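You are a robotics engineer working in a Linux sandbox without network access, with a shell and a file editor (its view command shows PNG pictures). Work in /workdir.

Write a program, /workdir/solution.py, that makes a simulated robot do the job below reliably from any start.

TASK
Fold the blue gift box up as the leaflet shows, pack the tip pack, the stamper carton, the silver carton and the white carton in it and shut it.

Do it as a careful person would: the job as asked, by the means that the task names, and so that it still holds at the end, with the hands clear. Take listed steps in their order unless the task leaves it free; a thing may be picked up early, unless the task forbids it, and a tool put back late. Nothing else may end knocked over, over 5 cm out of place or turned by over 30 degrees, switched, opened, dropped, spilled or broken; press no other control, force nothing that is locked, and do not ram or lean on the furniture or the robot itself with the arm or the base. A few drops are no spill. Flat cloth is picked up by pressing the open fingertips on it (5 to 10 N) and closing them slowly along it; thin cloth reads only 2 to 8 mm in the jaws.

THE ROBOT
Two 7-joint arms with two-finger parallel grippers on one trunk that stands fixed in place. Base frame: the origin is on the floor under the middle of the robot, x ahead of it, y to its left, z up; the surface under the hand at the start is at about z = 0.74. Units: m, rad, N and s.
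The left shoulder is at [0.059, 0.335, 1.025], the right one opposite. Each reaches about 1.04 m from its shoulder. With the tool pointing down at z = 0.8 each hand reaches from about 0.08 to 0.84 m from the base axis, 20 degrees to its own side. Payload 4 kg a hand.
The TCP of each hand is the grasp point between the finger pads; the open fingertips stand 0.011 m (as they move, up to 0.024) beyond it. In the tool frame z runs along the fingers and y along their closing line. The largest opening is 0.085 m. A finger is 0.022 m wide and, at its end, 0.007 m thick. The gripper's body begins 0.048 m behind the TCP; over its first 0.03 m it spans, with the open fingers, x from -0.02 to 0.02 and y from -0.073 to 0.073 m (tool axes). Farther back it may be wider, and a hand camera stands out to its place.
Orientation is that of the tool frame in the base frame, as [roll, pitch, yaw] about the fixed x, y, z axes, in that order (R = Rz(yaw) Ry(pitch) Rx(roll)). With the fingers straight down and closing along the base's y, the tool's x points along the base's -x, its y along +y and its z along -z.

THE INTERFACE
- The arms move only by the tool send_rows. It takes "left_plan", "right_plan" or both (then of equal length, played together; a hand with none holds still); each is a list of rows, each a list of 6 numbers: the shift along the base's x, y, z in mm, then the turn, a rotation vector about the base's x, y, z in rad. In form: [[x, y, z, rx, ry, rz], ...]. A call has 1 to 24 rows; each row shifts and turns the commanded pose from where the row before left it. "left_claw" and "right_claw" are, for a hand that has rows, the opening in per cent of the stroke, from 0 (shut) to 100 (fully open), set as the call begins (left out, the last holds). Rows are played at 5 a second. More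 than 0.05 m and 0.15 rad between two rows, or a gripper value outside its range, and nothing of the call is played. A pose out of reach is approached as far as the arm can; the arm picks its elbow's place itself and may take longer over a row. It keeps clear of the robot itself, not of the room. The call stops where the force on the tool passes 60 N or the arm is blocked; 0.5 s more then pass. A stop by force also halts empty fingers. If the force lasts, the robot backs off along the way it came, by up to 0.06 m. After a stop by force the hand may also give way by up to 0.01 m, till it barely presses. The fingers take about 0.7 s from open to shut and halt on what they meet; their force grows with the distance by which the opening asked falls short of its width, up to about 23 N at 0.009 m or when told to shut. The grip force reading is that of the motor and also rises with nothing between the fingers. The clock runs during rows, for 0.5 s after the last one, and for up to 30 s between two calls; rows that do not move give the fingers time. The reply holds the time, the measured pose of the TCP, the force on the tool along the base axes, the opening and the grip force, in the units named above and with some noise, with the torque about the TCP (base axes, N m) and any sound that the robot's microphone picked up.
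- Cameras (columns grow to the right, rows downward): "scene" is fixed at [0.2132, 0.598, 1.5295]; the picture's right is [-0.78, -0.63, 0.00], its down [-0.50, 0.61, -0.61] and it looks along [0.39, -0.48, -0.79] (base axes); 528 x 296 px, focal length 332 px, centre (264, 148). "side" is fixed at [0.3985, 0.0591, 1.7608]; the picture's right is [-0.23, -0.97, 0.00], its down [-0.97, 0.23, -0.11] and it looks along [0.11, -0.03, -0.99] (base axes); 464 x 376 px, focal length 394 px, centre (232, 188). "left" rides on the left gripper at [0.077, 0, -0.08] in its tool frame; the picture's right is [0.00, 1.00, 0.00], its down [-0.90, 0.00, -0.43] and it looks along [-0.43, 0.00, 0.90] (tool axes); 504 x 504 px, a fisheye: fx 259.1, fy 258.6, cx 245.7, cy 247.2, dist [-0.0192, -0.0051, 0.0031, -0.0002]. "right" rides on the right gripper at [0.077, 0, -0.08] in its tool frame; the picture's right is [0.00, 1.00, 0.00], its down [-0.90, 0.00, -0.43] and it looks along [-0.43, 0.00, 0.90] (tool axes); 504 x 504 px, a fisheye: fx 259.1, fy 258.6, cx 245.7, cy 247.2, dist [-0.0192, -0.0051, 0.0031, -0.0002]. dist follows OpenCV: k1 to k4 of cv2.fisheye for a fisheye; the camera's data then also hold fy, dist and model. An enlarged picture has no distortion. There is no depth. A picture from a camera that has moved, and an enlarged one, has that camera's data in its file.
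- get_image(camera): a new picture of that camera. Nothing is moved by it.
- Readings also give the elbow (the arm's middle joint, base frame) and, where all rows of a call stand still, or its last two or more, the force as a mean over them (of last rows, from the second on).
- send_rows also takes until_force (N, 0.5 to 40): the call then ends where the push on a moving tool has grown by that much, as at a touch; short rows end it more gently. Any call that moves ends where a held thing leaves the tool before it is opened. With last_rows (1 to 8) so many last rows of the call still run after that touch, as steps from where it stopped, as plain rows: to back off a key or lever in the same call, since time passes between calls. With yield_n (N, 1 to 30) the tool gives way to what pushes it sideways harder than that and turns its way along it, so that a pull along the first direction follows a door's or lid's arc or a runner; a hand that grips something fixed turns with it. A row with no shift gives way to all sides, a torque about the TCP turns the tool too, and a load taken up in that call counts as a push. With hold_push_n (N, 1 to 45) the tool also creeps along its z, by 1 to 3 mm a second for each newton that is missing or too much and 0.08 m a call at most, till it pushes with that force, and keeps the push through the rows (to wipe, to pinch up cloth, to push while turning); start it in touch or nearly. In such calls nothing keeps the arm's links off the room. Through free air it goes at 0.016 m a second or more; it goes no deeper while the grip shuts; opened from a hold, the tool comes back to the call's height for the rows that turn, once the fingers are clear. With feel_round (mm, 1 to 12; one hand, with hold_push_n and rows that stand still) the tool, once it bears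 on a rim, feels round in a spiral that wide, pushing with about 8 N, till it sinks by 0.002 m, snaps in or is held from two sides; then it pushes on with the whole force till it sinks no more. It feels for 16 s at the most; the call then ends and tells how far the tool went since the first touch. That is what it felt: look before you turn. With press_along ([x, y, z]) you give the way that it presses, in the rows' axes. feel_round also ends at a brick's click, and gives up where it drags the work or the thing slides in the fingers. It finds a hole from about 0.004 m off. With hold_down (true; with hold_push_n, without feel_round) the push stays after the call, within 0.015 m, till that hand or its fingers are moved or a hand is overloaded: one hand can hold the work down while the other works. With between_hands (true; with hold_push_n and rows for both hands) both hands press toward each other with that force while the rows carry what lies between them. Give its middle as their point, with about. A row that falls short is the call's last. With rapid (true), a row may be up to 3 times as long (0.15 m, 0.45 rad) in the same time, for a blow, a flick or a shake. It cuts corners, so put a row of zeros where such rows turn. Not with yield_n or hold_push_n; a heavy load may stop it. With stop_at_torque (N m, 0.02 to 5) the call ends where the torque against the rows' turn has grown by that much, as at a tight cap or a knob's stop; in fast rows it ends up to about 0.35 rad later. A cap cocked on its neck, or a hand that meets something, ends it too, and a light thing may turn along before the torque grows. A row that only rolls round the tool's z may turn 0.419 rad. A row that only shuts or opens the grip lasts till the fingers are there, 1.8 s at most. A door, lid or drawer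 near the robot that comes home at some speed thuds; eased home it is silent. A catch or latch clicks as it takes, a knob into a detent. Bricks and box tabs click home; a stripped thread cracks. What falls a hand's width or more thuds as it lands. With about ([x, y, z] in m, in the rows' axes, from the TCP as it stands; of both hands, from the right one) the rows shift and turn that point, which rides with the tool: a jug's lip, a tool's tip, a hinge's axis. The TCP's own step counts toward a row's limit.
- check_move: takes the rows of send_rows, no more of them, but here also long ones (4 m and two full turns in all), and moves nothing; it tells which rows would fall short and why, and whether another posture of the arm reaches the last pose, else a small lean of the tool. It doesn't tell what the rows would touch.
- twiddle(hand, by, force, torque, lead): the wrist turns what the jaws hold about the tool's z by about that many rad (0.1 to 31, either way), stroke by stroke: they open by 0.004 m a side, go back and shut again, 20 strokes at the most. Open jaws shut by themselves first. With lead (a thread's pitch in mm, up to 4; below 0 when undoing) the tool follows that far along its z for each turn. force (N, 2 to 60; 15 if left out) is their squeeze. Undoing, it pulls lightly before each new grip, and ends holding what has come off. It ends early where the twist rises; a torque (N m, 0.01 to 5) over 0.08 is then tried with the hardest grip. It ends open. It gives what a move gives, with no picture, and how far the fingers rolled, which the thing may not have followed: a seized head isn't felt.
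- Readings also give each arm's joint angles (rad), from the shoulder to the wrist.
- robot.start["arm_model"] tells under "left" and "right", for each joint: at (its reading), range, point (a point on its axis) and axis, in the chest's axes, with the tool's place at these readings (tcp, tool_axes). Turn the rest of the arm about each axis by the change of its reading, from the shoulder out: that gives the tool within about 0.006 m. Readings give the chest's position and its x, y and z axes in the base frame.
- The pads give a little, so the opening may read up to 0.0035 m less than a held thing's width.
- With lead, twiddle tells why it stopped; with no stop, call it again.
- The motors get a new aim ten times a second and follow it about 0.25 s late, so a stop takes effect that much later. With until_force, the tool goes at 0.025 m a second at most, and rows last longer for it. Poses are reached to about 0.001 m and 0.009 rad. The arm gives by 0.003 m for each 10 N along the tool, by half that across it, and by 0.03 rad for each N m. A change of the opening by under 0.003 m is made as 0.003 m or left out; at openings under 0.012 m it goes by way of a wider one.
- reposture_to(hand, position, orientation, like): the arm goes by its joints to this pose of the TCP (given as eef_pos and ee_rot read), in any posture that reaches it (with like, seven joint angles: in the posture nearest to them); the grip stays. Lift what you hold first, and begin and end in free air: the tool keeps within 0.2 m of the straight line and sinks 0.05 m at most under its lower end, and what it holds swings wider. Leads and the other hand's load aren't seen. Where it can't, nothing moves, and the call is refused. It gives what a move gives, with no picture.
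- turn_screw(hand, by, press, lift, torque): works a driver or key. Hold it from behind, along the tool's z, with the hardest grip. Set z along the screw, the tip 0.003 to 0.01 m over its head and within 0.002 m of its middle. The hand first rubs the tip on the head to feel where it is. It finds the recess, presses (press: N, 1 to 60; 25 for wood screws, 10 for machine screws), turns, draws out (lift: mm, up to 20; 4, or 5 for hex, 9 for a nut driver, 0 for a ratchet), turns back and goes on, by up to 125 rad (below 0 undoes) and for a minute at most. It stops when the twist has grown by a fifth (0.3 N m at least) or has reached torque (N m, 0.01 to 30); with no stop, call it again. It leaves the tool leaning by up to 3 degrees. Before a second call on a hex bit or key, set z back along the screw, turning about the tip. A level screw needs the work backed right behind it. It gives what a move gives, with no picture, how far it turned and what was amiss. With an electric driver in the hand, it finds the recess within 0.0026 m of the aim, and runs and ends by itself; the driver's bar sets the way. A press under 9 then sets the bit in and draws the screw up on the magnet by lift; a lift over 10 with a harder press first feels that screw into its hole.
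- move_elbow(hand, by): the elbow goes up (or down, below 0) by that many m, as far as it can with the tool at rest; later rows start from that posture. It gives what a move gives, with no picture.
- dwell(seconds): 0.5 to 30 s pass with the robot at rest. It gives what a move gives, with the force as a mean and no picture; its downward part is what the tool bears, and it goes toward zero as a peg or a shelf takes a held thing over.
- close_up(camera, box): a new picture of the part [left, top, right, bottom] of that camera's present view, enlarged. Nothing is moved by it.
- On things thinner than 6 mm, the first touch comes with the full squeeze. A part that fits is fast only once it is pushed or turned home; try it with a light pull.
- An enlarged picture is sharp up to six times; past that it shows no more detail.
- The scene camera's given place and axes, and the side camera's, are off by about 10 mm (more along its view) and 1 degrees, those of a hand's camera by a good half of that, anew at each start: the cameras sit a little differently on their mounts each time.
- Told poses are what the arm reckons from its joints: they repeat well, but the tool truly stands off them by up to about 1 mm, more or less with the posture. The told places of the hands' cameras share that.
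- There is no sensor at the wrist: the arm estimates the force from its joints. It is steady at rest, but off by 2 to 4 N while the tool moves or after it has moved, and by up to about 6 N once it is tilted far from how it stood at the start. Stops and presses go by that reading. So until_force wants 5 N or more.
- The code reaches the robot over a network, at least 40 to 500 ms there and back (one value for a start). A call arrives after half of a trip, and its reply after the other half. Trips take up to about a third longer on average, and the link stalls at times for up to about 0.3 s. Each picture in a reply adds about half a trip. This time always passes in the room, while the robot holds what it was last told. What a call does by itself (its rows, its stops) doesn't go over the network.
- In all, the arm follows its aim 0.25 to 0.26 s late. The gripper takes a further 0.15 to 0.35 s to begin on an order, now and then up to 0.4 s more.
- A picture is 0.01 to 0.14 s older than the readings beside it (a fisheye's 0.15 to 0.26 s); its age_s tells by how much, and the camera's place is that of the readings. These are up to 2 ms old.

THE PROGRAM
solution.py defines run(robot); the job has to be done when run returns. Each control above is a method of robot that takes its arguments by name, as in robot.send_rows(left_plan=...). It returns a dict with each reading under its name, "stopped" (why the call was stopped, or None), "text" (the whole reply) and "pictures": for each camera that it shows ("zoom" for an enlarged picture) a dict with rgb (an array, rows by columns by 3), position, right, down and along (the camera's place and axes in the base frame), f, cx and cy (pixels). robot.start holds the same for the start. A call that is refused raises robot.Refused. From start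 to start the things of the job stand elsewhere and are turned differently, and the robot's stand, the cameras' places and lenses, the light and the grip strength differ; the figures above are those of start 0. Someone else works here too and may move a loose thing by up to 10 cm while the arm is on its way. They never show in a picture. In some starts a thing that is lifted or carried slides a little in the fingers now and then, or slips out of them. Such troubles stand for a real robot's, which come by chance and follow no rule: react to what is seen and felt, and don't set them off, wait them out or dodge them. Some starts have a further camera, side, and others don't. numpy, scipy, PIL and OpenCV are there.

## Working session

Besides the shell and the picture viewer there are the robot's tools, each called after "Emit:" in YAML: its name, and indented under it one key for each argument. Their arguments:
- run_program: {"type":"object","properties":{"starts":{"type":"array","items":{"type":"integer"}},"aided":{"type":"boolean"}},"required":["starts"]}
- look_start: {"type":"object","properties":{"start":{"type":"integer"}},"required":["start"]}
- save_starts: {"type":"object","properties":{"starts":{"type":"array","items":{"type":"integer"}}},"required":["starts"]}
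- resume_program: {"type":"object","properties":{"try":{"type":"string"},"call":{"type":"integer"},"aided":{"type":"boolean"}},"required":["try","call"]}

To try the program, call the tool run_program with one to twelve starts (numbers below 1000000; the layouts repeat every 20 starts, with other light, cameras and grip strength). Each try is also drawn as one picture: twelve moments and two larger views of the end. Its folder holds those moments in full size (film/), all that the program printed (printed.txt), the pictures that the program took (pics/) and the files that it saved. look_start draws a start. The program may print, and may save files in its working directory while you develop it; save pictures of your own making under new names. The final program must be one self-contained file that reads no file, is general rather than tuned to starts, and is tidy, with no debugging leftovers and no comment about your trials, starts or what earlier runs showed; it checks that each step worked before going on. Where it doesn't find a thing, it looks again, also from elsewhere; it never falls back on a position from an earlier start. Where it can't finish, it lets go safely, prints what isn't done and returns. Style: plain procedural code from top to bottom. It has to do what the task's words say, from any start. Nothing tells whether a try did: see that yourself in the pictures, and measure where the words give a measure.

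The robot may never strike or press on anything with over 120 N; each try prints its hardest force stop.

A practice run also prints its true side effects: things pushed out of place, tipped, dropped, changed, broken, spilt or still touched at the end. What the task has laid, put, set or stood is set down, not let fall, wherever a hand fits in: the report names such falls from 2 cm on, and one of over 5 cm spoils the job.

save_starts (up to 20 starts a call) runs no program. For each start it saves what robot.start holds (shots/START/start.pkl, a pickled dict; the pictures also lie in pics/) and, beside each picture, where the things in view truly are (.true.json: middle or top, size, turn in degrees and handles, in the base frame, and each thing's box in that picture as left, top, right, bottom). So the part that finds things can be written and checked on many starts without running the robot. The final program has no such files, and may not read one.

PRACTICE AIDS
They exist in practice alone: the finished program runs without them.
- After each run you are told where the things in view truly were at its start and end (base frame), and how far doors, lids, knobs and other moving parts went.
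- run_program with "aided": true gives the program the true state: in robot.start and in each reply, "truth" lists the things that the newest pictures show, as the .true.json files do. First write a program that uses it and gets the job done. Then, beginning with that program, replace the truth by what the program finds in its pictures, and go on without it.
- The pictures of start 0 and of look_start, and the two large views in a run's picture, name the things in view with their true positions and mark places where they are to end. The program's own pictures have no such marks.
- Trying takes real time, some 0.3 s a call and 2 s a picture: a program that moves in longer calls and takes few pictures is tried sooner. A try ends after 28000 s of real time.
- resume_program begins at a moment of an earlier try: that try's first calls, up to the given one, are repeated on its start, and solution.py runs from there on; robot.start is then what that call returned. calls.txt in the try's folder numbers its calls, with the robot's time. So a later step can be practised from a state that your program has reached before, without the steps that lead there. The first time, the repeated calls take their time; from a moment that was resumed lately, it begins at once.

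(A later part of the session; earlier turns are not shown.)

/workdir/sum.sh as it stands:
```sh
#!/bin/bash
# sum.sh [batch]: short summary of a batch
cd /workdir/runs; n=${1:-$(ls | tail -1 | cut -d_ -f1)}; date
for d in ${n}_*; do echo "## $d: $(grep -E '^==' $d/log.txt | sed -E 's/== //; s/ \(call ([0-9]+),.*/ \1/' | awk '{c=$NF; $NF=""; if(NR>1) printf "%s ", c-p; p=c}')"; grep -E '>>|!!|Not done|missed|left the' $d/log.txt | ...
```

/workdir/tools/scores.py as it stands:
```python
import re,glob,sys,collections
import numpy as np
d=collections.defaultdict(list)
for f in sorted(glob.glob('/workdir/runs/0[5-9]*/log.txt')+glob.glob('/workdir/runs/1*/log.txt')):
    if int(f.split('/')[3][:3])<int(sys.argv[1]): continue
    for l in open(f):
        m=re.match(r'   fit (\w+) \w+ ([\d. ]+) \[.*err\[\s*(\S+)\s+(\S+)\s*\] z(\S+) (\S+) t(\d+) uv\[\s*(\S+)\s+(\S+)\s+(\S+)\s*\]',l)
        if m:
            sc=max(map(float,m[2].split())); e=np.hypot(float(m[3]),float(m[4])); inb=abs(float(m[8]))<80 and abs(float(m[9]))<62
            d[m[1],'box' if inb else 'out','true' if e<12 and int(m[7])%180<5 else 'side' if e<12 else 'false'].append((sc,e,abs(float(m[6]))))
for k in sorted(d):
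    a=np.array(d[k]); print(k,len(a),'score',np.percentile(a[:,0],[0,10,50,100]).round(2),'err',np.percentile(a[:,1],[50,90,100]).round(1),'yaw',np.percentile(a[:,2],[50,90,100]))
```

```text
truly, parts that move: blue gift box lid turns from 90 (shut) to 0 (open) degrees: -0 at the start, -1.1 to 91.2 on the way, 91.2 at the end; blue gift box left lid wing turns from 90 (shut) to 0 (open) degrees: 0 at the start, 0 to 155.6 on the way, 89.9 at the end; blue gift box back wall turns from 90 (shut) to 0 (open) degrees: -0 at the start, -1.1 to 90.5 on the way, 87.2 at the end; blue gift box left back ear turns from 90 (shut) to 0 (open) degrees: 0 at the start, -26.5 to 147.6 on the way, 89.4 at the end; blue gift box lid flap turns from 90 (shut) to 0 (open) degrees: -0 at the start, -0 to 106.4 on the way, 88.1 at the end; blue gift box right lid wing turns from 90 (shut) to 0 (open) degrees: 0 at the start, 0 to 152.4 on the way, 87.9 at the end; blue gift box left side turns from 90 (shut) to 0 (open) degrees: -0 at the start, -0 to 145.9 on the way, 89.5 at the end; blue gift box right back ear turns from 90 (shut) to 0 (open) degrees: 0 at the start, -23.9 to 143.7 on the way, 89.4 at the end
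The box is folded, packed and shut.

start 63: the program ran to its end; ended at 904 s after 436 calls; force stops 0; side effects: none; picture: runs/069_start63/film.png
truly, at the start (base frame, m): blue gift box middle [0.437, 0.119, 0.741], turned -67.0 degrees; tip pack middle [0.661, -0.232, 0.756], turned 62.0 degrees; blue gift box inside top [0.439, 0.12, 0.743], turned -67.0 degrees; stamper carton middle [0.595, -0.202, 0.76], turned 65.0 degrees; silver carton middle [0.533, -0.173, 0.759], turned 63.0 degrees; white carton middle [0.475, -0.146, 0.759], turned 64.0 degrees; blue gift box back wall middle [0.521, 0.154, 0.741], turned to -0.0 degrees (shut 90.0, open 0.0); cream parts board middle [0.566, -0.188, 0.744], turned 65.0 degrees; blue gift box left back ear middle [0.48, 0.251, 0.741], turned to 0.0 degrees (shut 90.0, open 0.0); blue gift box lid middle [0.6, 0.187, 0.741], turned to -0.0 degrees (shut 90.0, open 0.0); blue gift box left lid wing middle [0.566, 0.275, 0.741], turned to 0.0 degrees (shut 90.0, open 0.0); blue gift box left side middle [0.396, 0.217, 0.741], turned to -0.0 degrees (shut 90.0, open 0.0); blue gift box right back ear middle [0.561, 0.056, 0.741], turned to 0.0 degrees (shut 90.0, open 0.0); blue gift box right lid wing middle [0.639, 0.1, 0.741], turned to 0.0 degrees (shut 90.0, open 0.0); blue gift box lid flap middle [0.675, 0.218, 0.741], turned to -0.0 degrees (shut 90.0, open 0.0); blue gift box right side middle [0.477, 0.021, 0.741], turned to -0.0 degrees (shut 90.0, open 0.0)
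truly, at the end (base frame, m): blue gift box middle [0.501, 0.164, 0.741], turned -9.0 degrees; tip pack middle [0.483, 0.172, 0.751], turned 81.0 degrees; blue gift box inside top [0.501, 0.165, 0.743], turned -9.0 degrees; stamper carton middle [0.524, 0.162, 0.755], turned 80.0 degrees; silver carton middle [0.446, 0.172, 0.754], turned 81.0 degrees; white carton middle [0.557, 0.153, 0.754], turned 81.0 degrees; blue gift box wall top middle [0.49, 0.101, 0.789], turned to 92.1 degrees (shut 90.0, open 0.0); blue gift box lid middle [0.502, 0.171, 0.791], turned to 91.2 degrees (shut 90.0, open 0.0); blue gift box lid flap middle [0.492, 0.109, 0.773], turned to 88.2 degrees (shut 90.0, open 0.0); blue gift box front wall middle [0.49, 0.098, 0.766], turned to 89.4 degrees (shut 90.0, open 0.0); blue gift box inner wall middle [0.491, 0.105, 0.766], turned to 87.1 degrees (shut 90.0, open 0.0); blue gift box left front ear middle [0.439, 0.11, 0.766], turned to 89.6 degrees (shut 90.0, open 0.0); blue gift box right front ear middle [0.542, 0.092, 0.766], turned to 89.6 degrees (shut 90.0, open 0.0); blue gift box left lid wing middle [0.426, 0.18, 0.773], turned to 91.1 degrees (shut 90.0, open 0.0); blue gift box right lid wing middle [0.578, 0.155, 0.773], turned to 87.7 degrees (shut 90.0, open 0.0); blue gift box left side middle [0.42, 0.177, 0.766], turned to 89.5 degrees (shut 90.0, open 0.0)
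truly, parts that move: blue gift box back wall turns from 90 (shut) to 0 (open) degrees: -0 at the start, -0.8 to 90.5 on the way, 87.2 at the end; blue gift box left back ear turns from 90 (shut) to 0 (open) degrees: 0 at the start, -15.7 to 145.7 on the way, 89.4 at the end; blue gift box lid turns from 90 (shut) to 0 (open) degrees: -0 at the start, -0.6 to 91.2 on the way, 91.2 at the end; blue gift box left lid wing turns from 90 (shut) to 0 (open) degrees: 0 at the start, 0 to 157 on the way, 91.1 at the end; blue gift box left side turns from 90 (shut) to 0 (open) degrees: -0 at the start, -0 to 141.8 on the way, 89.5 at the end; blue gift box right back ear turns from 90 (shut) to 0 (open) degrees: 0 at the start, -11.6 to 143.7 on the way, 89.4 at the end; blue gift box right lid wing turns from 90 (shut) to 0 (open) degrees: 0 at the start, 0 to 150.5 on the way, 87.7 at the end; blue gift box lid flap turns from 90 (shut) to 0 (open) degrees: -0 at the start, -0 to 108.9 on the way, 88.2 at the end
The box is folded, packed and shut.

start 64: the program ran to its end; ended at 909 s after 444 calls; force stops 0; side effects: none; picture: runs/069_start64/film.png
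truly, at the start (base frame, m): blue gift box middle [0.44, 0.144, 0.741], turned -33.0 degrees; tip pack middle [0.384, -0.127, 0.756], turned -152.0 degrees; blue gift box inside top [0.441, 0.145, 0.743], turned -33.0 degrees; stamper carton middle [0.422, -0.19, 0.76], turned -149.0 degrees; silver carton middle [0.457, -0.248, 0.759], turned -151.0 degrees; white carton middle [0.49, -0.303, 0.759], turned -150.0 degrees; blue gift box back wall middle [0.489, 0.22, 0.741], turned to -0.0 degrees (shut 90.0, open 0.0); blue gift box right back ear middle [0.577, 0.162, 0.741], turned to 0.0 degrees (shut 90.0, open 0.0); cream parts board middle [0.438, -0.217, 0.744], turned -149.0 degrees; blue gift box right side middle [0.528, 0.086, 0.741], turned to -0.0 degrees (shut 90.0, open 0.0); blue gift box lid middle [0.536, 0.291, 0.741], turned to -0.0 degrees (shut 90.0, open 0.0); blue gift box right lid wing middle [0.617, 0.242, 0.741], turned to 0.0 degrees (shut 90.0, open 0.0); blue gift box left back ear middle [0.4, 0.277, 0.741], turned to 0.0 degrees (shut 90.0, open 0.0); blue gift box left side middle [0.351, 0.201, 0.741], turned to -0.0 degrees (shut 90.0, open 0.0); blue gift box left lid wing middle [0.458, 0.345, 0.741], turned to 0.0 degrees (shut 90.0, open 0.0); blue gift box front wall middle [0.39, 0.067, 0.741], turned to -0.0 degrees (shut 90.0, open 0.0)
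truly, at the end (base frame, m): blue gift box middle [0.497, 0.164, 0.741], turned -10.0 degrees; tip pack middle [0.479, 0.171, 0.751], turned -101.0 degrees; blue gift box inside top [0.498, 0.166, 0.743], turned -10.0 degrees; stamper carton middle [0.52, 0.161, 0.755], turned -101.0 degrees; silver carton middle [0.442, 0.174, 0.754], turned -101.0 degrees; white carton middle [0.552, 0.154, 0.754], turned -101.0 degrees; blue gift box wall top middle [0.486, 0.102, 0.789], turned to 92.5 degrees (shut 90.0, open 0.0); blue gift box lid middle [0.499, 0.171, 0.788], turned to 93.7 degrees (shut 90.0, open 0.0); blue gift box lid flap middle [0.487, 0.11, 0.768], turned to 86.0 degrees (shut 90.0, open 0.0); blue gift box front wall middle [0.485, 0.099, 0.766], turned to 89.4 degrees (shut 90.0, open 0.0); blue gift box inner wall middle [0.486, 0.106, 0.766], turned to 86.6 degrees (shut 90.0, open 0.0); blue gift box right front ear middle [0.537, 0.092, 0.766], turned to 89.6 degrees (shut 90.0, open 0.0); blue gift box left front ear middle [0.434, 0.111, 0.766], turned to 89.6 degrees (shut 90.0, open 0.0); blue gift box right lid wing middle [0.574, 0.155, 0.77], turned to 90.3 degrees (shut 90.0, open 0.0); blue gift box left lid wing middle [0.423, 0.183, 0.77], turned to 90.4 degrees (shut 90.0, open 0.0); blue gift box right side middle [0.578, 0.149, 0.766], turned to 89.6 degrees (shut 90.0, open 0.0)
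truly, parts that move: blue gift box back wall turns from 90 (shut) to 0 (open) degrees: -0 at the start, -0.8 to 90.5 on the way, 87.4 at the end; blue gift box right back ear turns from 90 (shut) to 0 (open) degrees: 0 at the start, -15.7 to 144.9 on the way, 89.4 at the end; blue gift box right side turns from 90 (shut) to 0 (open) degrees: -0 at the start, -0 to 141.9 on the way, 89.6 at the end; blue gift box lid turns from 90 (shut) to 0 (open) degrees: -0 at the start, -0.9 to 93.7 on the way, 93.7 at the end; blue gift box right lid wing turns from 90 (shut) to 0 (open) degrees: 0 at the start, 0 to 155.9 on the way, 90.3 at the end; blue gift box left back ear turns from 90 (shut) to 0 (open) degrees: 0 at the start, -18 to 144.2 on the way, 89.4 at the end; blue gift box left side turns from 90 (shut) to 0 (open) degrees: -0 at the start, -0 to 142.9 on the way, 89.5 at the end; blue gift box left lid wing turns from 90 (shut) to 0 (open) degrees: 0 at the start, 0 to 156 on the way, 90.4 at the end
The box is folded, packed and shut.

start 65: the program ran to its end; ended at 782 s after 436 calls; force stops 0; side effects: none; picture: runs/069_start65/film.png
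truly, at the start (base frame, m): blue gift box middle [0.457, 0.0, 0.741], turned -39.0 degrees; tip pack middle [0.306, -0.205, 0.756], turned -146.0 degrees; blue gift box inside top [0.458, 0.001, 0.743], turned -39.0 degrees; stamper carton middle [0.349, -0.263, 0.76], turned -143.0 degrees; silver carton middle [0.39, -0.318, 0.759], turned -145.0 degrees; white carton middle [0.428, -0.369, 0.759], turned -144.0 degrees; blue gift box front wall middle [0.4, -0.07, 0.741], turned to -0.0 degrees (shut 90.0, open 0.0); blue gift box left front ear middle [0.317, -0.005, 0.741], turned to -0.0 degrees (shut 90.0, open 0.0); blue gift box wall top middle [0.382, -0.092, 0.741], turned to -0.0 degrees (shut 90.0, open 0.0); blue gift box left side middle [0.375, 0.067, 0.741], turned to -0.0 degrees (shut 90.0, open 0.0); blue gift box inner wall middle [0.365, -0.113, 0.741], turned to 0.0 degrees (shut 90.0, open 0.0); blue gift box right front ear middle [0.48, -0.138, 0.741], turned to -0.0 degrees (shut 90.0, open 0.0); blue gift box back wall middle [0.514, 0.07, 0.741], turned to -0.0 degrees (shut 90.0, open 0.0); blue gift box left back ear middle [0.432, 0.136, 0.741], turned to 0.0 degrees (shut 90.0, open 0.0); blue gift box right side middle [0.539, -0.067, 0.741], turned to -0.0 degrees (shut 90.0, open 0.0); blue gift box right back ear middle [0.596, 0.003, 0.741], turned to 0.0 degrees (shut 90.0, open 0.0)
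truly, at the end (base frame, m): blue gift box middle [0.501, 0.166, 0.741], turned -9.0 degrees; tip pack middle [0.483, 0.174, 0.751], turned -99.0 degrees; blue gift box inside top [0.502, 0.168, 0.743], turned -9.0 degrees; stamper carton middle [0.522, 0.165, 0.755], turned -99.0 degrees; silver carton middle [0.446, 0.175, 0.754], turned -99.0 degrees; white carton middle [0.557, 0.157, 0.754], turned -99.0 degrees; blue gift box wall top middle [0.491, 0.103, 0.789], turned to 91.4 degrees (shut 90.0, open 0.0); blue gift box lid middle [0.503, 0.173, 0.79], turned to 92.0 degrees (shut 90.0, open 0.0); blue gift box lid flap middle [0.493, 0.112, 0.771], turned to 87.5 degrees (shut 90.0, open 0.0); blue gift box front wall middle [0.491, 0.1, 0.766], turned to 89.4 degrees (shut 90.0, open 0.0); blue gift box inner wall middle [0.492, 0.107, 0.766], turned to 87.7 degrees (shut 90.0, open 0.0); blue gift box left front ear middle [0.44, 0.112, 0.766], turned to 89.6 degrees (shut 90.0, open 0.0); blue gift box right front ear middle [0.543, 0.095, 0.766], turned to 89.6 degrees (shut 90.0, open 0.0); blue gift box left lid wing middle [0.426, 0.182, 0.772], turned to 88.7 degrees (shut 90.0, open 0.0); blue gift box right lid wing middle [0.579, 0.158, 0.772], turned to 87.7 degrees (shut 90.0, open 0.0); blue gift box left side middle [0.421, 0.179, 0.766], turned to 89.4 degrees (shut 90.0, open 0.0)
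truly, parts that move: blue gift box front wall turns from 90 (shut) to 0 (open) degrees: -0 at the start, -0.2 to 90.6 on the way, 89.4 at the end; blue gift box left front ear turns from 90 (shut) to 0 (open) degrees: -0 at the start, -25.2 to 145.3 on the way, 89.6 at the end; blue gift box wall top turns from 90 (shut) to 0 (open) degrees: -0 at the start, -1.5 to 94.5 on the way, 91.4 at the end; blue gift box left side turns from 90 (shut) to 0 (open) degrees: -0 at the start, -0 to 145.4 on the way, 89.4 at the end; blue gift box inner wall turns from 90 (shut) to 0 (open) degrees: 0 at the start, 0 to 125.6 on the way, 87.7 at the end; blue gift box right front ear turns from 90 (shut) to 0 (open) degrees: -0 at the start, -22.5 to 144.5 on the way, 89.6 at the end; blue gift box back wall turns from 90 (shut) to 0 (open) degrees: -0 at the start, -0.8 to 90.5 on the way, 87.3 at the end; blue gift box left back ear turns from 90 (shut) to 0 (open) degrees: 0 at the start, -25.1 to 147.3 on the way, 89.4 at the end
The box is folded, packed and shut.

start 66: the program ran to its end; ended at 885 s after 436 calls; force stops 0; side effects: none; picture: runs/069_start66/film.png
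truly, at the start (base frame, m): blue gift box middle [0.469, 0.144, 0.741], turned -29.0 degrees; tip pack middle [0.45, -0.114, 0.756], turned -100.0 degrees; blue gift box inside top [0.469, 0.146, 0.743], turned -29.0 degrees; stamper carton middle [0.522, -0.123, 0.76], turned -97.0 degrees; silver carton middle [0.589, -0.132, 0.759], turned -99.0 degrees; white carton middle [0.653, -0.141, 0.759], turned -98.0 degrees; blue gift box back wall middle [0.513, 0.223, 0.741], turned to -0.0 degrees (shut 90.0, open 0.0); blue gift box right back ear middle [0.605, 0.172, 0.741], turned to 0.0 degrees (shut 90.0, open 0.0); blue gift box right side middle [0.561, 0.093, 0.741], turned to -0.0 degrees (shut 90.0, open 0.0); blue gift box lid middle [0.554, 0.298, 0.741], turned to -0.0 degrees (shut 90.0, open 0.0); blue gift box left back ear middle [0.42, 0.274, 0.741], turned to 0.0 degrees (shut 90.0, open 0.0); blue gift box left side middle [0.376, 0.195, 0.741], turned to -0.0 degrees (shut 90.0, open 0.0); blue gift box front wall middle [0.425, 0.065, 0.741], turned to -0.0 degrees (shut 90.0, open 0.0); blue gift box right lid wing middle [0.638, 0.255, 0.741], turned to 0.0 degrees (shut 90.0, open 0.0); blue gift box right front ear middle [0.516, 0.012, 0.741], turned to -0.0 degrees (shut 90.0, open 0.0); blue gift box wall top middle [0.411, 0.041, 0.741], turned to -0.0 degrees (shut 90.0, open 0.0)
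truly, at the end (base frame, m): blue gift box middle [0.499, 0.176, 0.741], turned -9.0 degrees; tip pack middle [0.481, 0.183, 0.751], turned -100.0 degrees; blue gift box inside top [0.499, 0.177, 0.743], turned -9.0 degrees; stamper carton middle [0.522, 0.175, 0.755], turned -99.0 degrees; silver carton middle [0.444, 0.185, 0.754], turned -99.0 degrees; white carton middle [0.555, 0.168, 0.754], turned -99.0 degrees; blue gift box wall top middle [0.489, 0.113, 0.789], turned to 92.4 degrees (shut 90.0, open 0.0); blue gift box lid middle [0.5, 0.183, 0.791], turned to 91.4 degrees (shut 90.0, open 0.0); blue gift box lid flap middle [0.49, 0.121, 0.773], turned to 88.0 degrees (shut 90.0, open 0.0); blue gift box front wall middle [0.488, 0.11, 0.766], turned to 89.4 degrees (shut 90.0, open 0.0); blue gift box inner wall middle [0.49, 0.117, 0.766], turned to 86.8 degrees (shut 90.0, open 0.0); blue gift box left front ear middle [0.437, 0.122, 0.766], turned to 89.6 degrees (shut 90.0, open 0.0); blue gift box right front ear middle [0.541, 0.105, 0.766], turned to 89.6 degrees (shut 90.0, open 0.0); blue gift box left lid wing middle [0.424, 0.192, 0.773], turned to 90.5 degrees (shut 90.0, open 0.0); blue gift box right lid wing middle [0.576, 0.167, 0.773], turned to 88.8 degrees (shut 90.0, open 0.0); blue gift box left side middle [0.418, 0.189, 0.766], turned to 89.6 degrees (shut 90.0, open 0.0)
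truly, parts that move: blue gift box back wall turns from 90 (shut) to 0 (open) degrees: -0 at the start, -0.8 to 90.5 on the way, 87.2 at the end; blue gift box right back ear turns from 90 (shut) to 0 (open) degrees: 0 at the start, -17.7 to 144.8 on the way, 89.4 at the end; blue gift box right side turns from 90 (shut) to 0 (open) degrees: -0 at the start, -0 to 142.7 on the way, 89.5 at the end; blue gift box lid turns from 90 (shut) to 0 (open) degrees: -0 at the start, -1.1 to 91.4 on the way, 91.4 at the end; blue gift box left back ear turns from 90 (shut) to 0 (open) degrees: 0 at the start, -20.3 to 148.1 on the way, 89.4 at the end; blue gift box left side turns from 90 (shut) to 0 (open) degrees: -0 at the start, -0 to 143.6 on the way, 89.6 at the end; blue gift box front wall turns from 90 (shut) to 0 (open) degrees: -0 at the start, -0.2 to 90.6 on the way, 89.4 at the end; blue gift box right lid wing turns from 90 (shut) to 0 (open) degrees: 0 at the start, 0 to 153.4 on the way, 88.8 at the end
The box is folded, packed and shut.

start 67: the program ran to its end; ended at 806 s after 436 calls; force stops 0; side effects: none; picture: runs/069_start67/film.png
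truly, at the start (base frame, m): blue gift box middle [0.569, 0.174, 0.741], turned -76.0 degrees; tip pack middle [0.588, -0.099, 0.756], turned -150.0 degrees; blue gift box inside top [0.571, 0.175, 0.743], turned -76.0 degrees; stamper carton middle [0.628, -0.161, 0.76], turned -147.0 degrees; silver carton middle [0.665, -0.217, 0.759], turned -149.0 degrees; white carton middle [0.7, -0.271, 0.759], turned -148.0 degrees; blue gift box inner wall middle [0.429, 0.138, 0.741], turned to 0.0 degrees (shut 90.0, open 0.0); blue gift box wall top middle [0.455, 0.145, 0.741], turned to -0.0 degrees (shut 90.0, open 0.0); blue gift box front wall middle [0.481, 0.152, 0.741], turned to -0.0 degrees (shut 90.0, open 0.0); cream parts board middle [0.645, -0.187, 0.744], turned -147.0 degrees; blue gift box left front ear middle [0.454, 0.254, 0.741], turned to -0.0 degrees (shut 90.0, open 0.0); blue gift box right front ear middle [0.506, 0.049, 0.741], turned to -0.0 degrees (shut 90.0, open 0.0); blue gift box left side middle [0.543, 0.277, 0.741], turned to -0.0 degrees (shut 90.0, open 0.0); blue gift box right side middle [0.596, 0.072, 0.741], turned to -0.0 degrees (shut 90.0, open 0.0); blue gift box back wall middle [0.657, 0.197, 0.741], turned to -0.0 degrees (shut 90.0, open 0.0); blue gift box left back ear middle [0.63, 0.299, 0.741], turned to 0.0 degrees (shut 90.0, open 0.0)
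truly, at the end (base frame, m): blue gift box middle [0.498, 0.164, 0.741], turned -9.0 degrees; tip pack middle [0.48, 0.172, 0.751], turned -99.0 degrees; blue gift box inside top [0.498, 0.165, 0.743], turned -9.0 degrees; stamper carton middle [0.52, 0.163, 0.755], turned -98.0 degrees; silver carton middle [0.443, 0.174, 0.754], turned -99.0 degrees; white carton middle [0.553, 0.156, 0.754], turned -100.0 degrees; blue gift box wall top middle [0.488, 0.101, 0.789], turned to 92.3 degrees (shut 90.0, open 0.0); blue gift box lid middle [0.499, 0.171, 0.791], turned to 91.3 degrees (shut 90.0, open 0.0); blue gift box lid flap middle [0.489, 0.109, 0.773], turned to 88.1 degrees (shut 90.0, open 0.0); blue gift box front wall middle [0.487, 0.098, 0.766], turned to 89.4 degrees (shut 90.0, open 0.0); blue gift box inner wall middle [0.488, 0.105, 0.766], turned to 86.9 degrees (shut 90.0, open 0.0); blue gift box left front ear middle [0.436, 0.11, 0.766], turned to 89.6 degrees (shut 90.0, open 0.0); blue gift box right front ear middle [0.539, 0.093, 0.766], turned to 89.6 degrees (shut 90.0, open 0.0); blue gift box left lid wing middle [0.422, 0.18, 0.773], turned to 89.8 degrees (shut 90.0, open 0.0); blue gift box right lid wing middle [0.575, 0.155, 0.773], turned to 88.6 degrees (shut 90.0, open 0.0); blue gift box left side middle [0.417, 0.177, 0.766], turned to 89.5 degrees (shut 90.0, open 0.0)
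truly, parts that move: blue gift box inner wall turns from 90 (shut) to 0 (open) degrees: 0 at the start, 0 to 125.9 on the way, 86.9 at the end; blue gift box wall top turns from 90 (shut) to 0 (open) degrees: -0 at the start, -0.7 to 95.2 on the way, 92.3 at the end; blue gift box front wall turns from 90 (shut) to 0 (open) degrees: -0 at the start, -0.2 to 90.6 on the way, 89.4 at the end; blue gift box left front ear turns from 90 (shut) to 0 (open) degrees: -0 at the start, -25.6 to 142.3 on the way, 89.6 at the end; blue gift box right front ear turns from 90 (shut) to 0 (open) degrees: -0 at the start, -24.7 to 144.9 on the way, 89.6 at the end; blue gift box left side turns from 90 (shut) to 0 (open) degrees: -0 at the start, -0 to 145.6 on the way, 89.5 at the end; blue gift box right side turns from 90 (shut) to 0 (open) degrees: -0 at the start, -0 to 145.3 on the way, 89.5 at the end; blue gift box back wall turns from 90 (shut) to 0 (open) degrees: -0 at the start, -0.9 to 90.5 on the way, 87.2 at the end
The box is folded, packed and shut.

start 68: the program ran to its end; ended at 763 s after 436 calls; force stops 0; side effects: none; picture: runs/069_start68/film.png
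truly, at the start (base frame, m): blue gift box middle [0.369, 0.127, 0.741], turned -73.0 degrees; tip pack middle [0.58, -0.152, 0.756], turned 90.0 degrees; blue gift box inside top [0.371, 0.127, 0.743], turned -73.0 degrees; stamper carton middle [0.507, -0.155, 0.76], turned 93.0 degrees; silver carton middle [0.439, -0.158, 0.759], turned 91.0 degrees; white carton middle [0.375, -0.161, 0.759], turned 92.0 degrees; blue gift box lid middle [0.538, 0.178, 0.741], turned to -0.0 degrees (shut 90.0, open 0.0); blue gift box back wall middle [0.456, 0.153, 0.741], turned to -0.0 degrees (shut 90.0, open 0.0); blue gift box left lid wing middle [0.513, 0.269, 0.741], turned to 0.0 degrees (shut 90.0, open 0.0); blue gift box right lid wing middle [0.568, 0.087, 0.741], turned to 0.0 degrees (shut 90.0, open 0.0); blue gift box lid flap middle [0.616, 0.201, 0.741], turned to -0.0 degrees (shut 90.0, open 0.0); blue gift box left back ear middle [0.425, 0.254, 0.741], turned to 0.0 degrees (shut 90.0, open 0.0); cream parts board middle [0.475, -0.157, 0.744], turned 93.0 degrees; blue gift box right back ear middle [0.486, 0.052, 0.741], turned to 0.0 degrees (shut 90.0, open 0.0); blue gift box left side middle [0.339, 0.228, 0.741], turned to -0.0 degrees (shut 90.0, open 0.0); blue gift box right side middle [0.4, 0.026, 0.741], turned to -0.0 degrees (shut 90.0, open 0.0)
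truly, at the end (base frame, m): blue gift box middle [0.5, 0.165, 0.741], turned -9.0 degrees; tip pack middle [0.483, 0.172, 0.751], turned 81.0 degrees; blue gift box inside top [0.5, 0.166, 0.743], turned -9.0 degrees; stamper carton middle [0.524, 0.164, 0.755], turned 81.0 degrees; silver carton middle [0.446, 0.173, 0.754], turned 81.0 degrees; white carton middle [0.557, 0.156, 0.754], turned 81.0 degrees; blue gift box wall top middle [0.49, 0.102, 0.789], turned to 91.5 degrees (shut 90.0, open 0.0); blue gift box lid middle [0.501, 0.172, 0.79], turned to 91.8 degrees (shut 90.0, open 0.0); blue gift box lid flap middle [0.492, 0.11, 0.772], turned to 87.7 degrees (shut 90.0, open 0.0); blue gift box front wall middle [0.49, 0.099, 0.766], turned to 89.4 degrees (shut 90.0, open 0.0); blue gift box inner wall middle [0.491, 0.106, 0.766], turned to 87.6 degrees (shut 90.0, open 0.0); blue gift box left front ear middle [0.438, 0.11, 0.766], turned to 89.6 degrees (shut 90.0, open 0.0); blue gift box right front ear middle [0.542, 0.094, 0.766], turned to 89.6 degrees (shut 90.0, open 0.0); blue gift box left lid wing middle [0.424, 0.18, 0.773], turned to 90.1 degrees (shut 90.0, open 0.0); blue gift box right lid wing middle [0.577, 0.157, 0.773], turned to 89.0 degrees (shut 90.0, open 0.0); blue gift box left side middle [0.419, 0.177, 0.766], turned to 89.5 degrees (shut 90.0, open 0.0)
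truly, parts that move: blue gift box lid turns from 90 (shut) to 0 (open) degrees: -0 at the start, -1.2 to 91.8 on the way, 91.8 at the end; blue gift box back wall turns from 90 (shut) to 0 (open) degrees: -0 at the start, -0.9 to 90.5 on the way, 87.3 at the end; blue gift box left lid wing turns from 90 (shut) to 0 (open) degrees: 0 at the start, 0 to 156.6 on the way, 90.1 at the end; blue gift box right lid wing turns from 90 (shut) to 0 (open) degrees: 0 at the start, 0 to 154.7 on the way, 89 at the end; blue gift box lid flap turns from 90 (shut) to 0 (open) degrees: -0 at the start, -0 to 106 on the way, 87.7 at the end; blue gift box left back ear turns from 90 (shut) to 0 (open) degrees: 0 at the start, -19.3 to 143.6 on the way, 89.4 at the end; blue gift box right back ear turns from 90 (shut) to 0 (open) degrees: 0 at the start, -15.4 to 143.8 on the way, 89.4 at the end; blue gift box left side turns from 90 (shut) to 0 (open) degrees: -0 at the start, -0 to 143.2 on the way, 89.5 at the end
The box is folded, packed and shut.

start 69: the program ran to its end; ended at 757 s after 437 calls; force stops 0; side effects: none; picture: runs/069_start69/film.png
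truly, at the start (base frame, m): blue gift box middle [0.423, 0.1, 0.741], turned -7.0 degrees; tip pack middle [0.722, -0.133, 0.756], turned 98.0 degrees; blue gift box inside top [0.423, 0.101, 0.743], turned -7.0 degrees; stamper carton middle [0.65, -0.146, 0.76], turned 101.0 degrees; silver carton middle [0.583, -0.159, 0.759], turned 99.0 degrees; white carton middle [0.521, -0.171, 0.759], turned 100.0 degrees; cream parts board middle [0.619, -0.152, 0.744], turned 101.0 degrees; blue gift box right side middle [0.528, 0.087, 0.741], turned to -0.0 degrees (shut 90.0, open 0.0); blue gift box front wall middle [0.412, 0.009, 0.741], turned to -0.0 degrees (shut 90.0, open 0.0); blue gift box back wall middle [0.433, 0.19, 0.741], turned to -0.0 degrees (shut 90.0, open 0.0); blue gift box right front ear middle [0.517, -0.004, 0.741], turned to -0.0 degrees (shut 90.0, open 0.0); blue gift box wall top middle [0.409, -0.018, 0.741], turned to -0.0 degrees (shut 90.0, open 0.0); blue gift box right back ear middle [0.538, 0.177, 0.741], turned to 0.0 degrees (shut 90.0, open 0.0); blue gift box inner wall middle [0.406, -0.045, 0.741], turned to 0.0 degrees (shut 90.0, open 0.0); blue gift box left side middle [0.318, 0.112, 0.741], turned to -0.0 degrees (shut 90.0, open 0.0); blue gift box left front ear middle [0.307, 0.02, 0.741], turned to -0.0 degrees (shut 90.0, open 0.0)
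truly, at the end (base frame, m): blue gift box middle [0.496, 0.17, 0.741], turned -9.0 degrees; tip pack middle [0.477, 0.177, 0.751], turned 81.0 degrees; blue gift box inside top [0.497, 0.171, 0.743], turned -9.0 degrees; stamper carton middle [0.52, 0.168, 0.755], turned 81.0 degrees; silver carton middle [0.441, 0.178, 0.754], turned 82.0 degrees; white carton middle [0.552, 0.161, 0.754], turned 81.0 degrees; blue gift box wall top middle [0.486, 0.107, 0.789], turned to 91.7 degrees (shut 90.0, open 0.0); blue gift box lid middle [0.497, 0.177, 0.789], turned to 93.0 degrees (shut 90.0, open 0.0); blue gift box lid flap middle [0.488, 0.115, 0.769], turned to 86.6 degrees (shut 90.0, open 0.0); blue gift box front wall middle [0.486, 0.104, 0.766], turned to 89.4 degrees (shut 90.0, open 0.0); blue gift box inner wall middle [0.487, 0.111, 0.766], turned to 87.4 degrees (shut 90.0, open 0.0); blue gift box left front ear middle [0.435, 0.115, 0.766], turned to 89.6 degrees (shut 90.0, open 0.0); blue gift box right front ear middle [0.538, 0.099, 0.766], turned to 89.6 degrees (shut 90.0, open 0.0); blue gift box left lid wing middle [0.42, 0.186, 0.771], turned to 88.8 degrees (shut 90.0, open 0.0); blue gift box right lid wing middle [0.574, 0.162, 0.771], turned to 88.0 degrees (shut 90.0, open 0.0); blue gift box left side middle [0.416, 0.182, 0.766], turned to 89.4 degrees (shut 90.0, open 0.0)
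truly, parts that move: blue gift box right side turns from 90 (shut) to 0 (open) degrees: -0 at the start, -0 to 142 on the way, 89.4 at the end; blue gift box front wall turns from 90 (shut) to 0 (open) degrees: -0 at the start, -0.2 to 90.6 on the way, 89.4 at the end; blue gift box back wall turns from 90 (shut) to 0 (open) degrees: -0 at the start, -0.9 to 90.5 on the way, 87.4 at the end; blue gift box right front ear turns from 90 (shut) to 0 (open) degrees: -0 at the start, -16.2 to 145.8 on the way, 89.6 at the end; blue gift box wall top turns from 90 (shut) to 0 (open) degrees: -0 at the start, -1.9 to 94.8 on the way, 91.7 at the end; blue gift box right back ear turns from 90 (shut) to 0 (open) degrees: 0 at the start, -16.2 to 144.1 on the way, 89.4 at the end; blue gift box inner wall turns from 90 (shut) to 0 (open) degrees: 0 at the start, 0 to 126.4 on the way, 87.4 at the end; blue gift box left side turns from 90 (shut) to 0 (open) degrees: -0 at the start, -0 to 144.8 on the way, 89.4 at the end
The box is folded, packed and shut.
```

```bash
cd /workdir; mkdir -p old/dev_069 && cp dev/*.py old/dev_069/; ./sum.sh; python3 tools/scores.py 69
```

```text
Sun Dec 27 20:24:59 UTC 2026
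## 069_start60: 28 18 27 8 8 23 8 41 19 27 26 11 9 26 7 28 20 20 20 4 4 4 5 0 30 
788s   look [498.6 162.9  -9.7] [265, 188] box[0.4 0.1] -0.3 t0 LID=86/92
== end (call 436, 788s) elbow before -0.0939
## 069_start61: 28 18 27 8 8 24 8 41 19 27 26 11 9 26 7 29 20 20 29 4 4 4 5 0 30 
869s   look [501.7 168.3 -10.5] [168, 106] box[1.2 1. ] 0.5 t0 LID=90/91
== end (call 447, 869s) elbow before -0.1641
## 069_start62: 28 18 27 8 8 23 8 42 19 27 26 11 9 26 7 28 20 20 20 4 4 4 5 0 30 
812s   look [501.3 176.9  -8.8] [255, 195] box[-0.3  0.1] -0.2 t0 LID=86/91
== end (call 437, 812s) elbow before -0.1281
## 069_start63: 28 18 27 8 8 23 8 41 19 27 26 11 9 26 7 28 20 20 20 4 4 4 5 0 30 
903s   look [501.4 163.9  -9.5] [249, 126] box[-0.4 -0. ] 0.5 t0 LID=90/91
== end (call 436, 903s) elbow before -0.1431
## 069_start64: 28 18 27 8 8 23 8 41 19 27 26 11 9 26 7 28 20 20 28 4 4 4 5 0 30 
908s   look [497.9 164.6 -10.7] [232, 155] box[-0.7 -0.8] 0.7 t0 LID=90/94
== end (call 444, 908s) elbow before -0.18
## 069_start65: 28 18 27 8 8 23 8 41 19 26 26 11 9 26 7 28 20 20 20 4 4 4 5 0 30 
782s   look [501.2 167.3  -9.1] [278, 181] box[-0.  -1.3] 0.1 t0 LID=86/92
== end (call 436, 782s) elbow before -0.162
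## 069_start66: 28 18 27 8 8 23 8 41 19 27 26 11 9 26 7 28 20 20 20 4 4 4 5 0 30 
884s   look [499.6 176.1  -9.3] [261, 188] box[-0.6 -0.2] 0.3 t0 LID=86/91
== end (call 436, 884s) elbow before -0.145
## 069_start67: 28 18 27 8 8 23 8 41 19 27 26 11 9 26 7 28 20 20 20 4 4 4 5 0 30 
806s   look [498.5 164.8  -9.1] [312, 182] box[-0.4 -0.9] 0.1 t0 LID=87/91
== end (call 436, 806s) elbow before -0.167
## 069_start68: 28 18 27 8 8 23 8 41 19 27 26 11 9 26 7 28 20 20 20 4 4 4 5 0 30 
763s   look [500.4 165.   -8.6] [236, 134] box[-0.4 -0.1] -0.4 t0 LID=90/92
== end (call 436, 763s) elbow before -0.1208
## 069_start69: 28 18 27 8 8 23 8 42 19 27 26 11 9 26 7 28 20 20 20 4 4 4 5 0 30 
757s   look [497.  170.1  -8.8] [204, 155] box[-0.9 -0.3] -0.2 t0 LID=90/93
== end (call 437, 757s) elbow before -0.119
('silver', 'box', 'true') 20 score [0.67 0.69 0.7  0.75] err [0.6 1.3 1.6] yaw [0. 1. 1.]
('silver', 'out', 'true') 10 score [0.42 0.43 0.48 0.52] err [1.  2.2 2.5] yaw [0. 1. 1.]
('stamper', 'box', 'true') 20 score [0.87 0.89 0.96 1.07] err [1.5 2.3 2.3] yaw [ 2.5  9.1 12. ]
('stamper', 'out', 'true') 10 score [0.8  0.84 1.01 1.06] err [0.9 1.6 2.2] yaw [0.5 1.  1. ]
('tip', 'box', 'true') 20 score [0.98 1.04 1.09 1.14] err [0.7 1.6 2.2] yaw [0. 1. 1.]
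('tip', 'out', 'true') 10 score [0.87 0.89 0.93 0.97] err [0.9 2.2 3.3] yaw [0. 0. 0.]
('white', 'box', 'true') 20 score [0.54 0.56 0.62 0.66] err [0.7 1.9 2.1] yaw [0. 1. 1.]
('white', 'out', 'true') 10 score [0.37 0.41 0.44 0.48] err [0.9 2.  2.2] yaw [0. 1. 1.]
```

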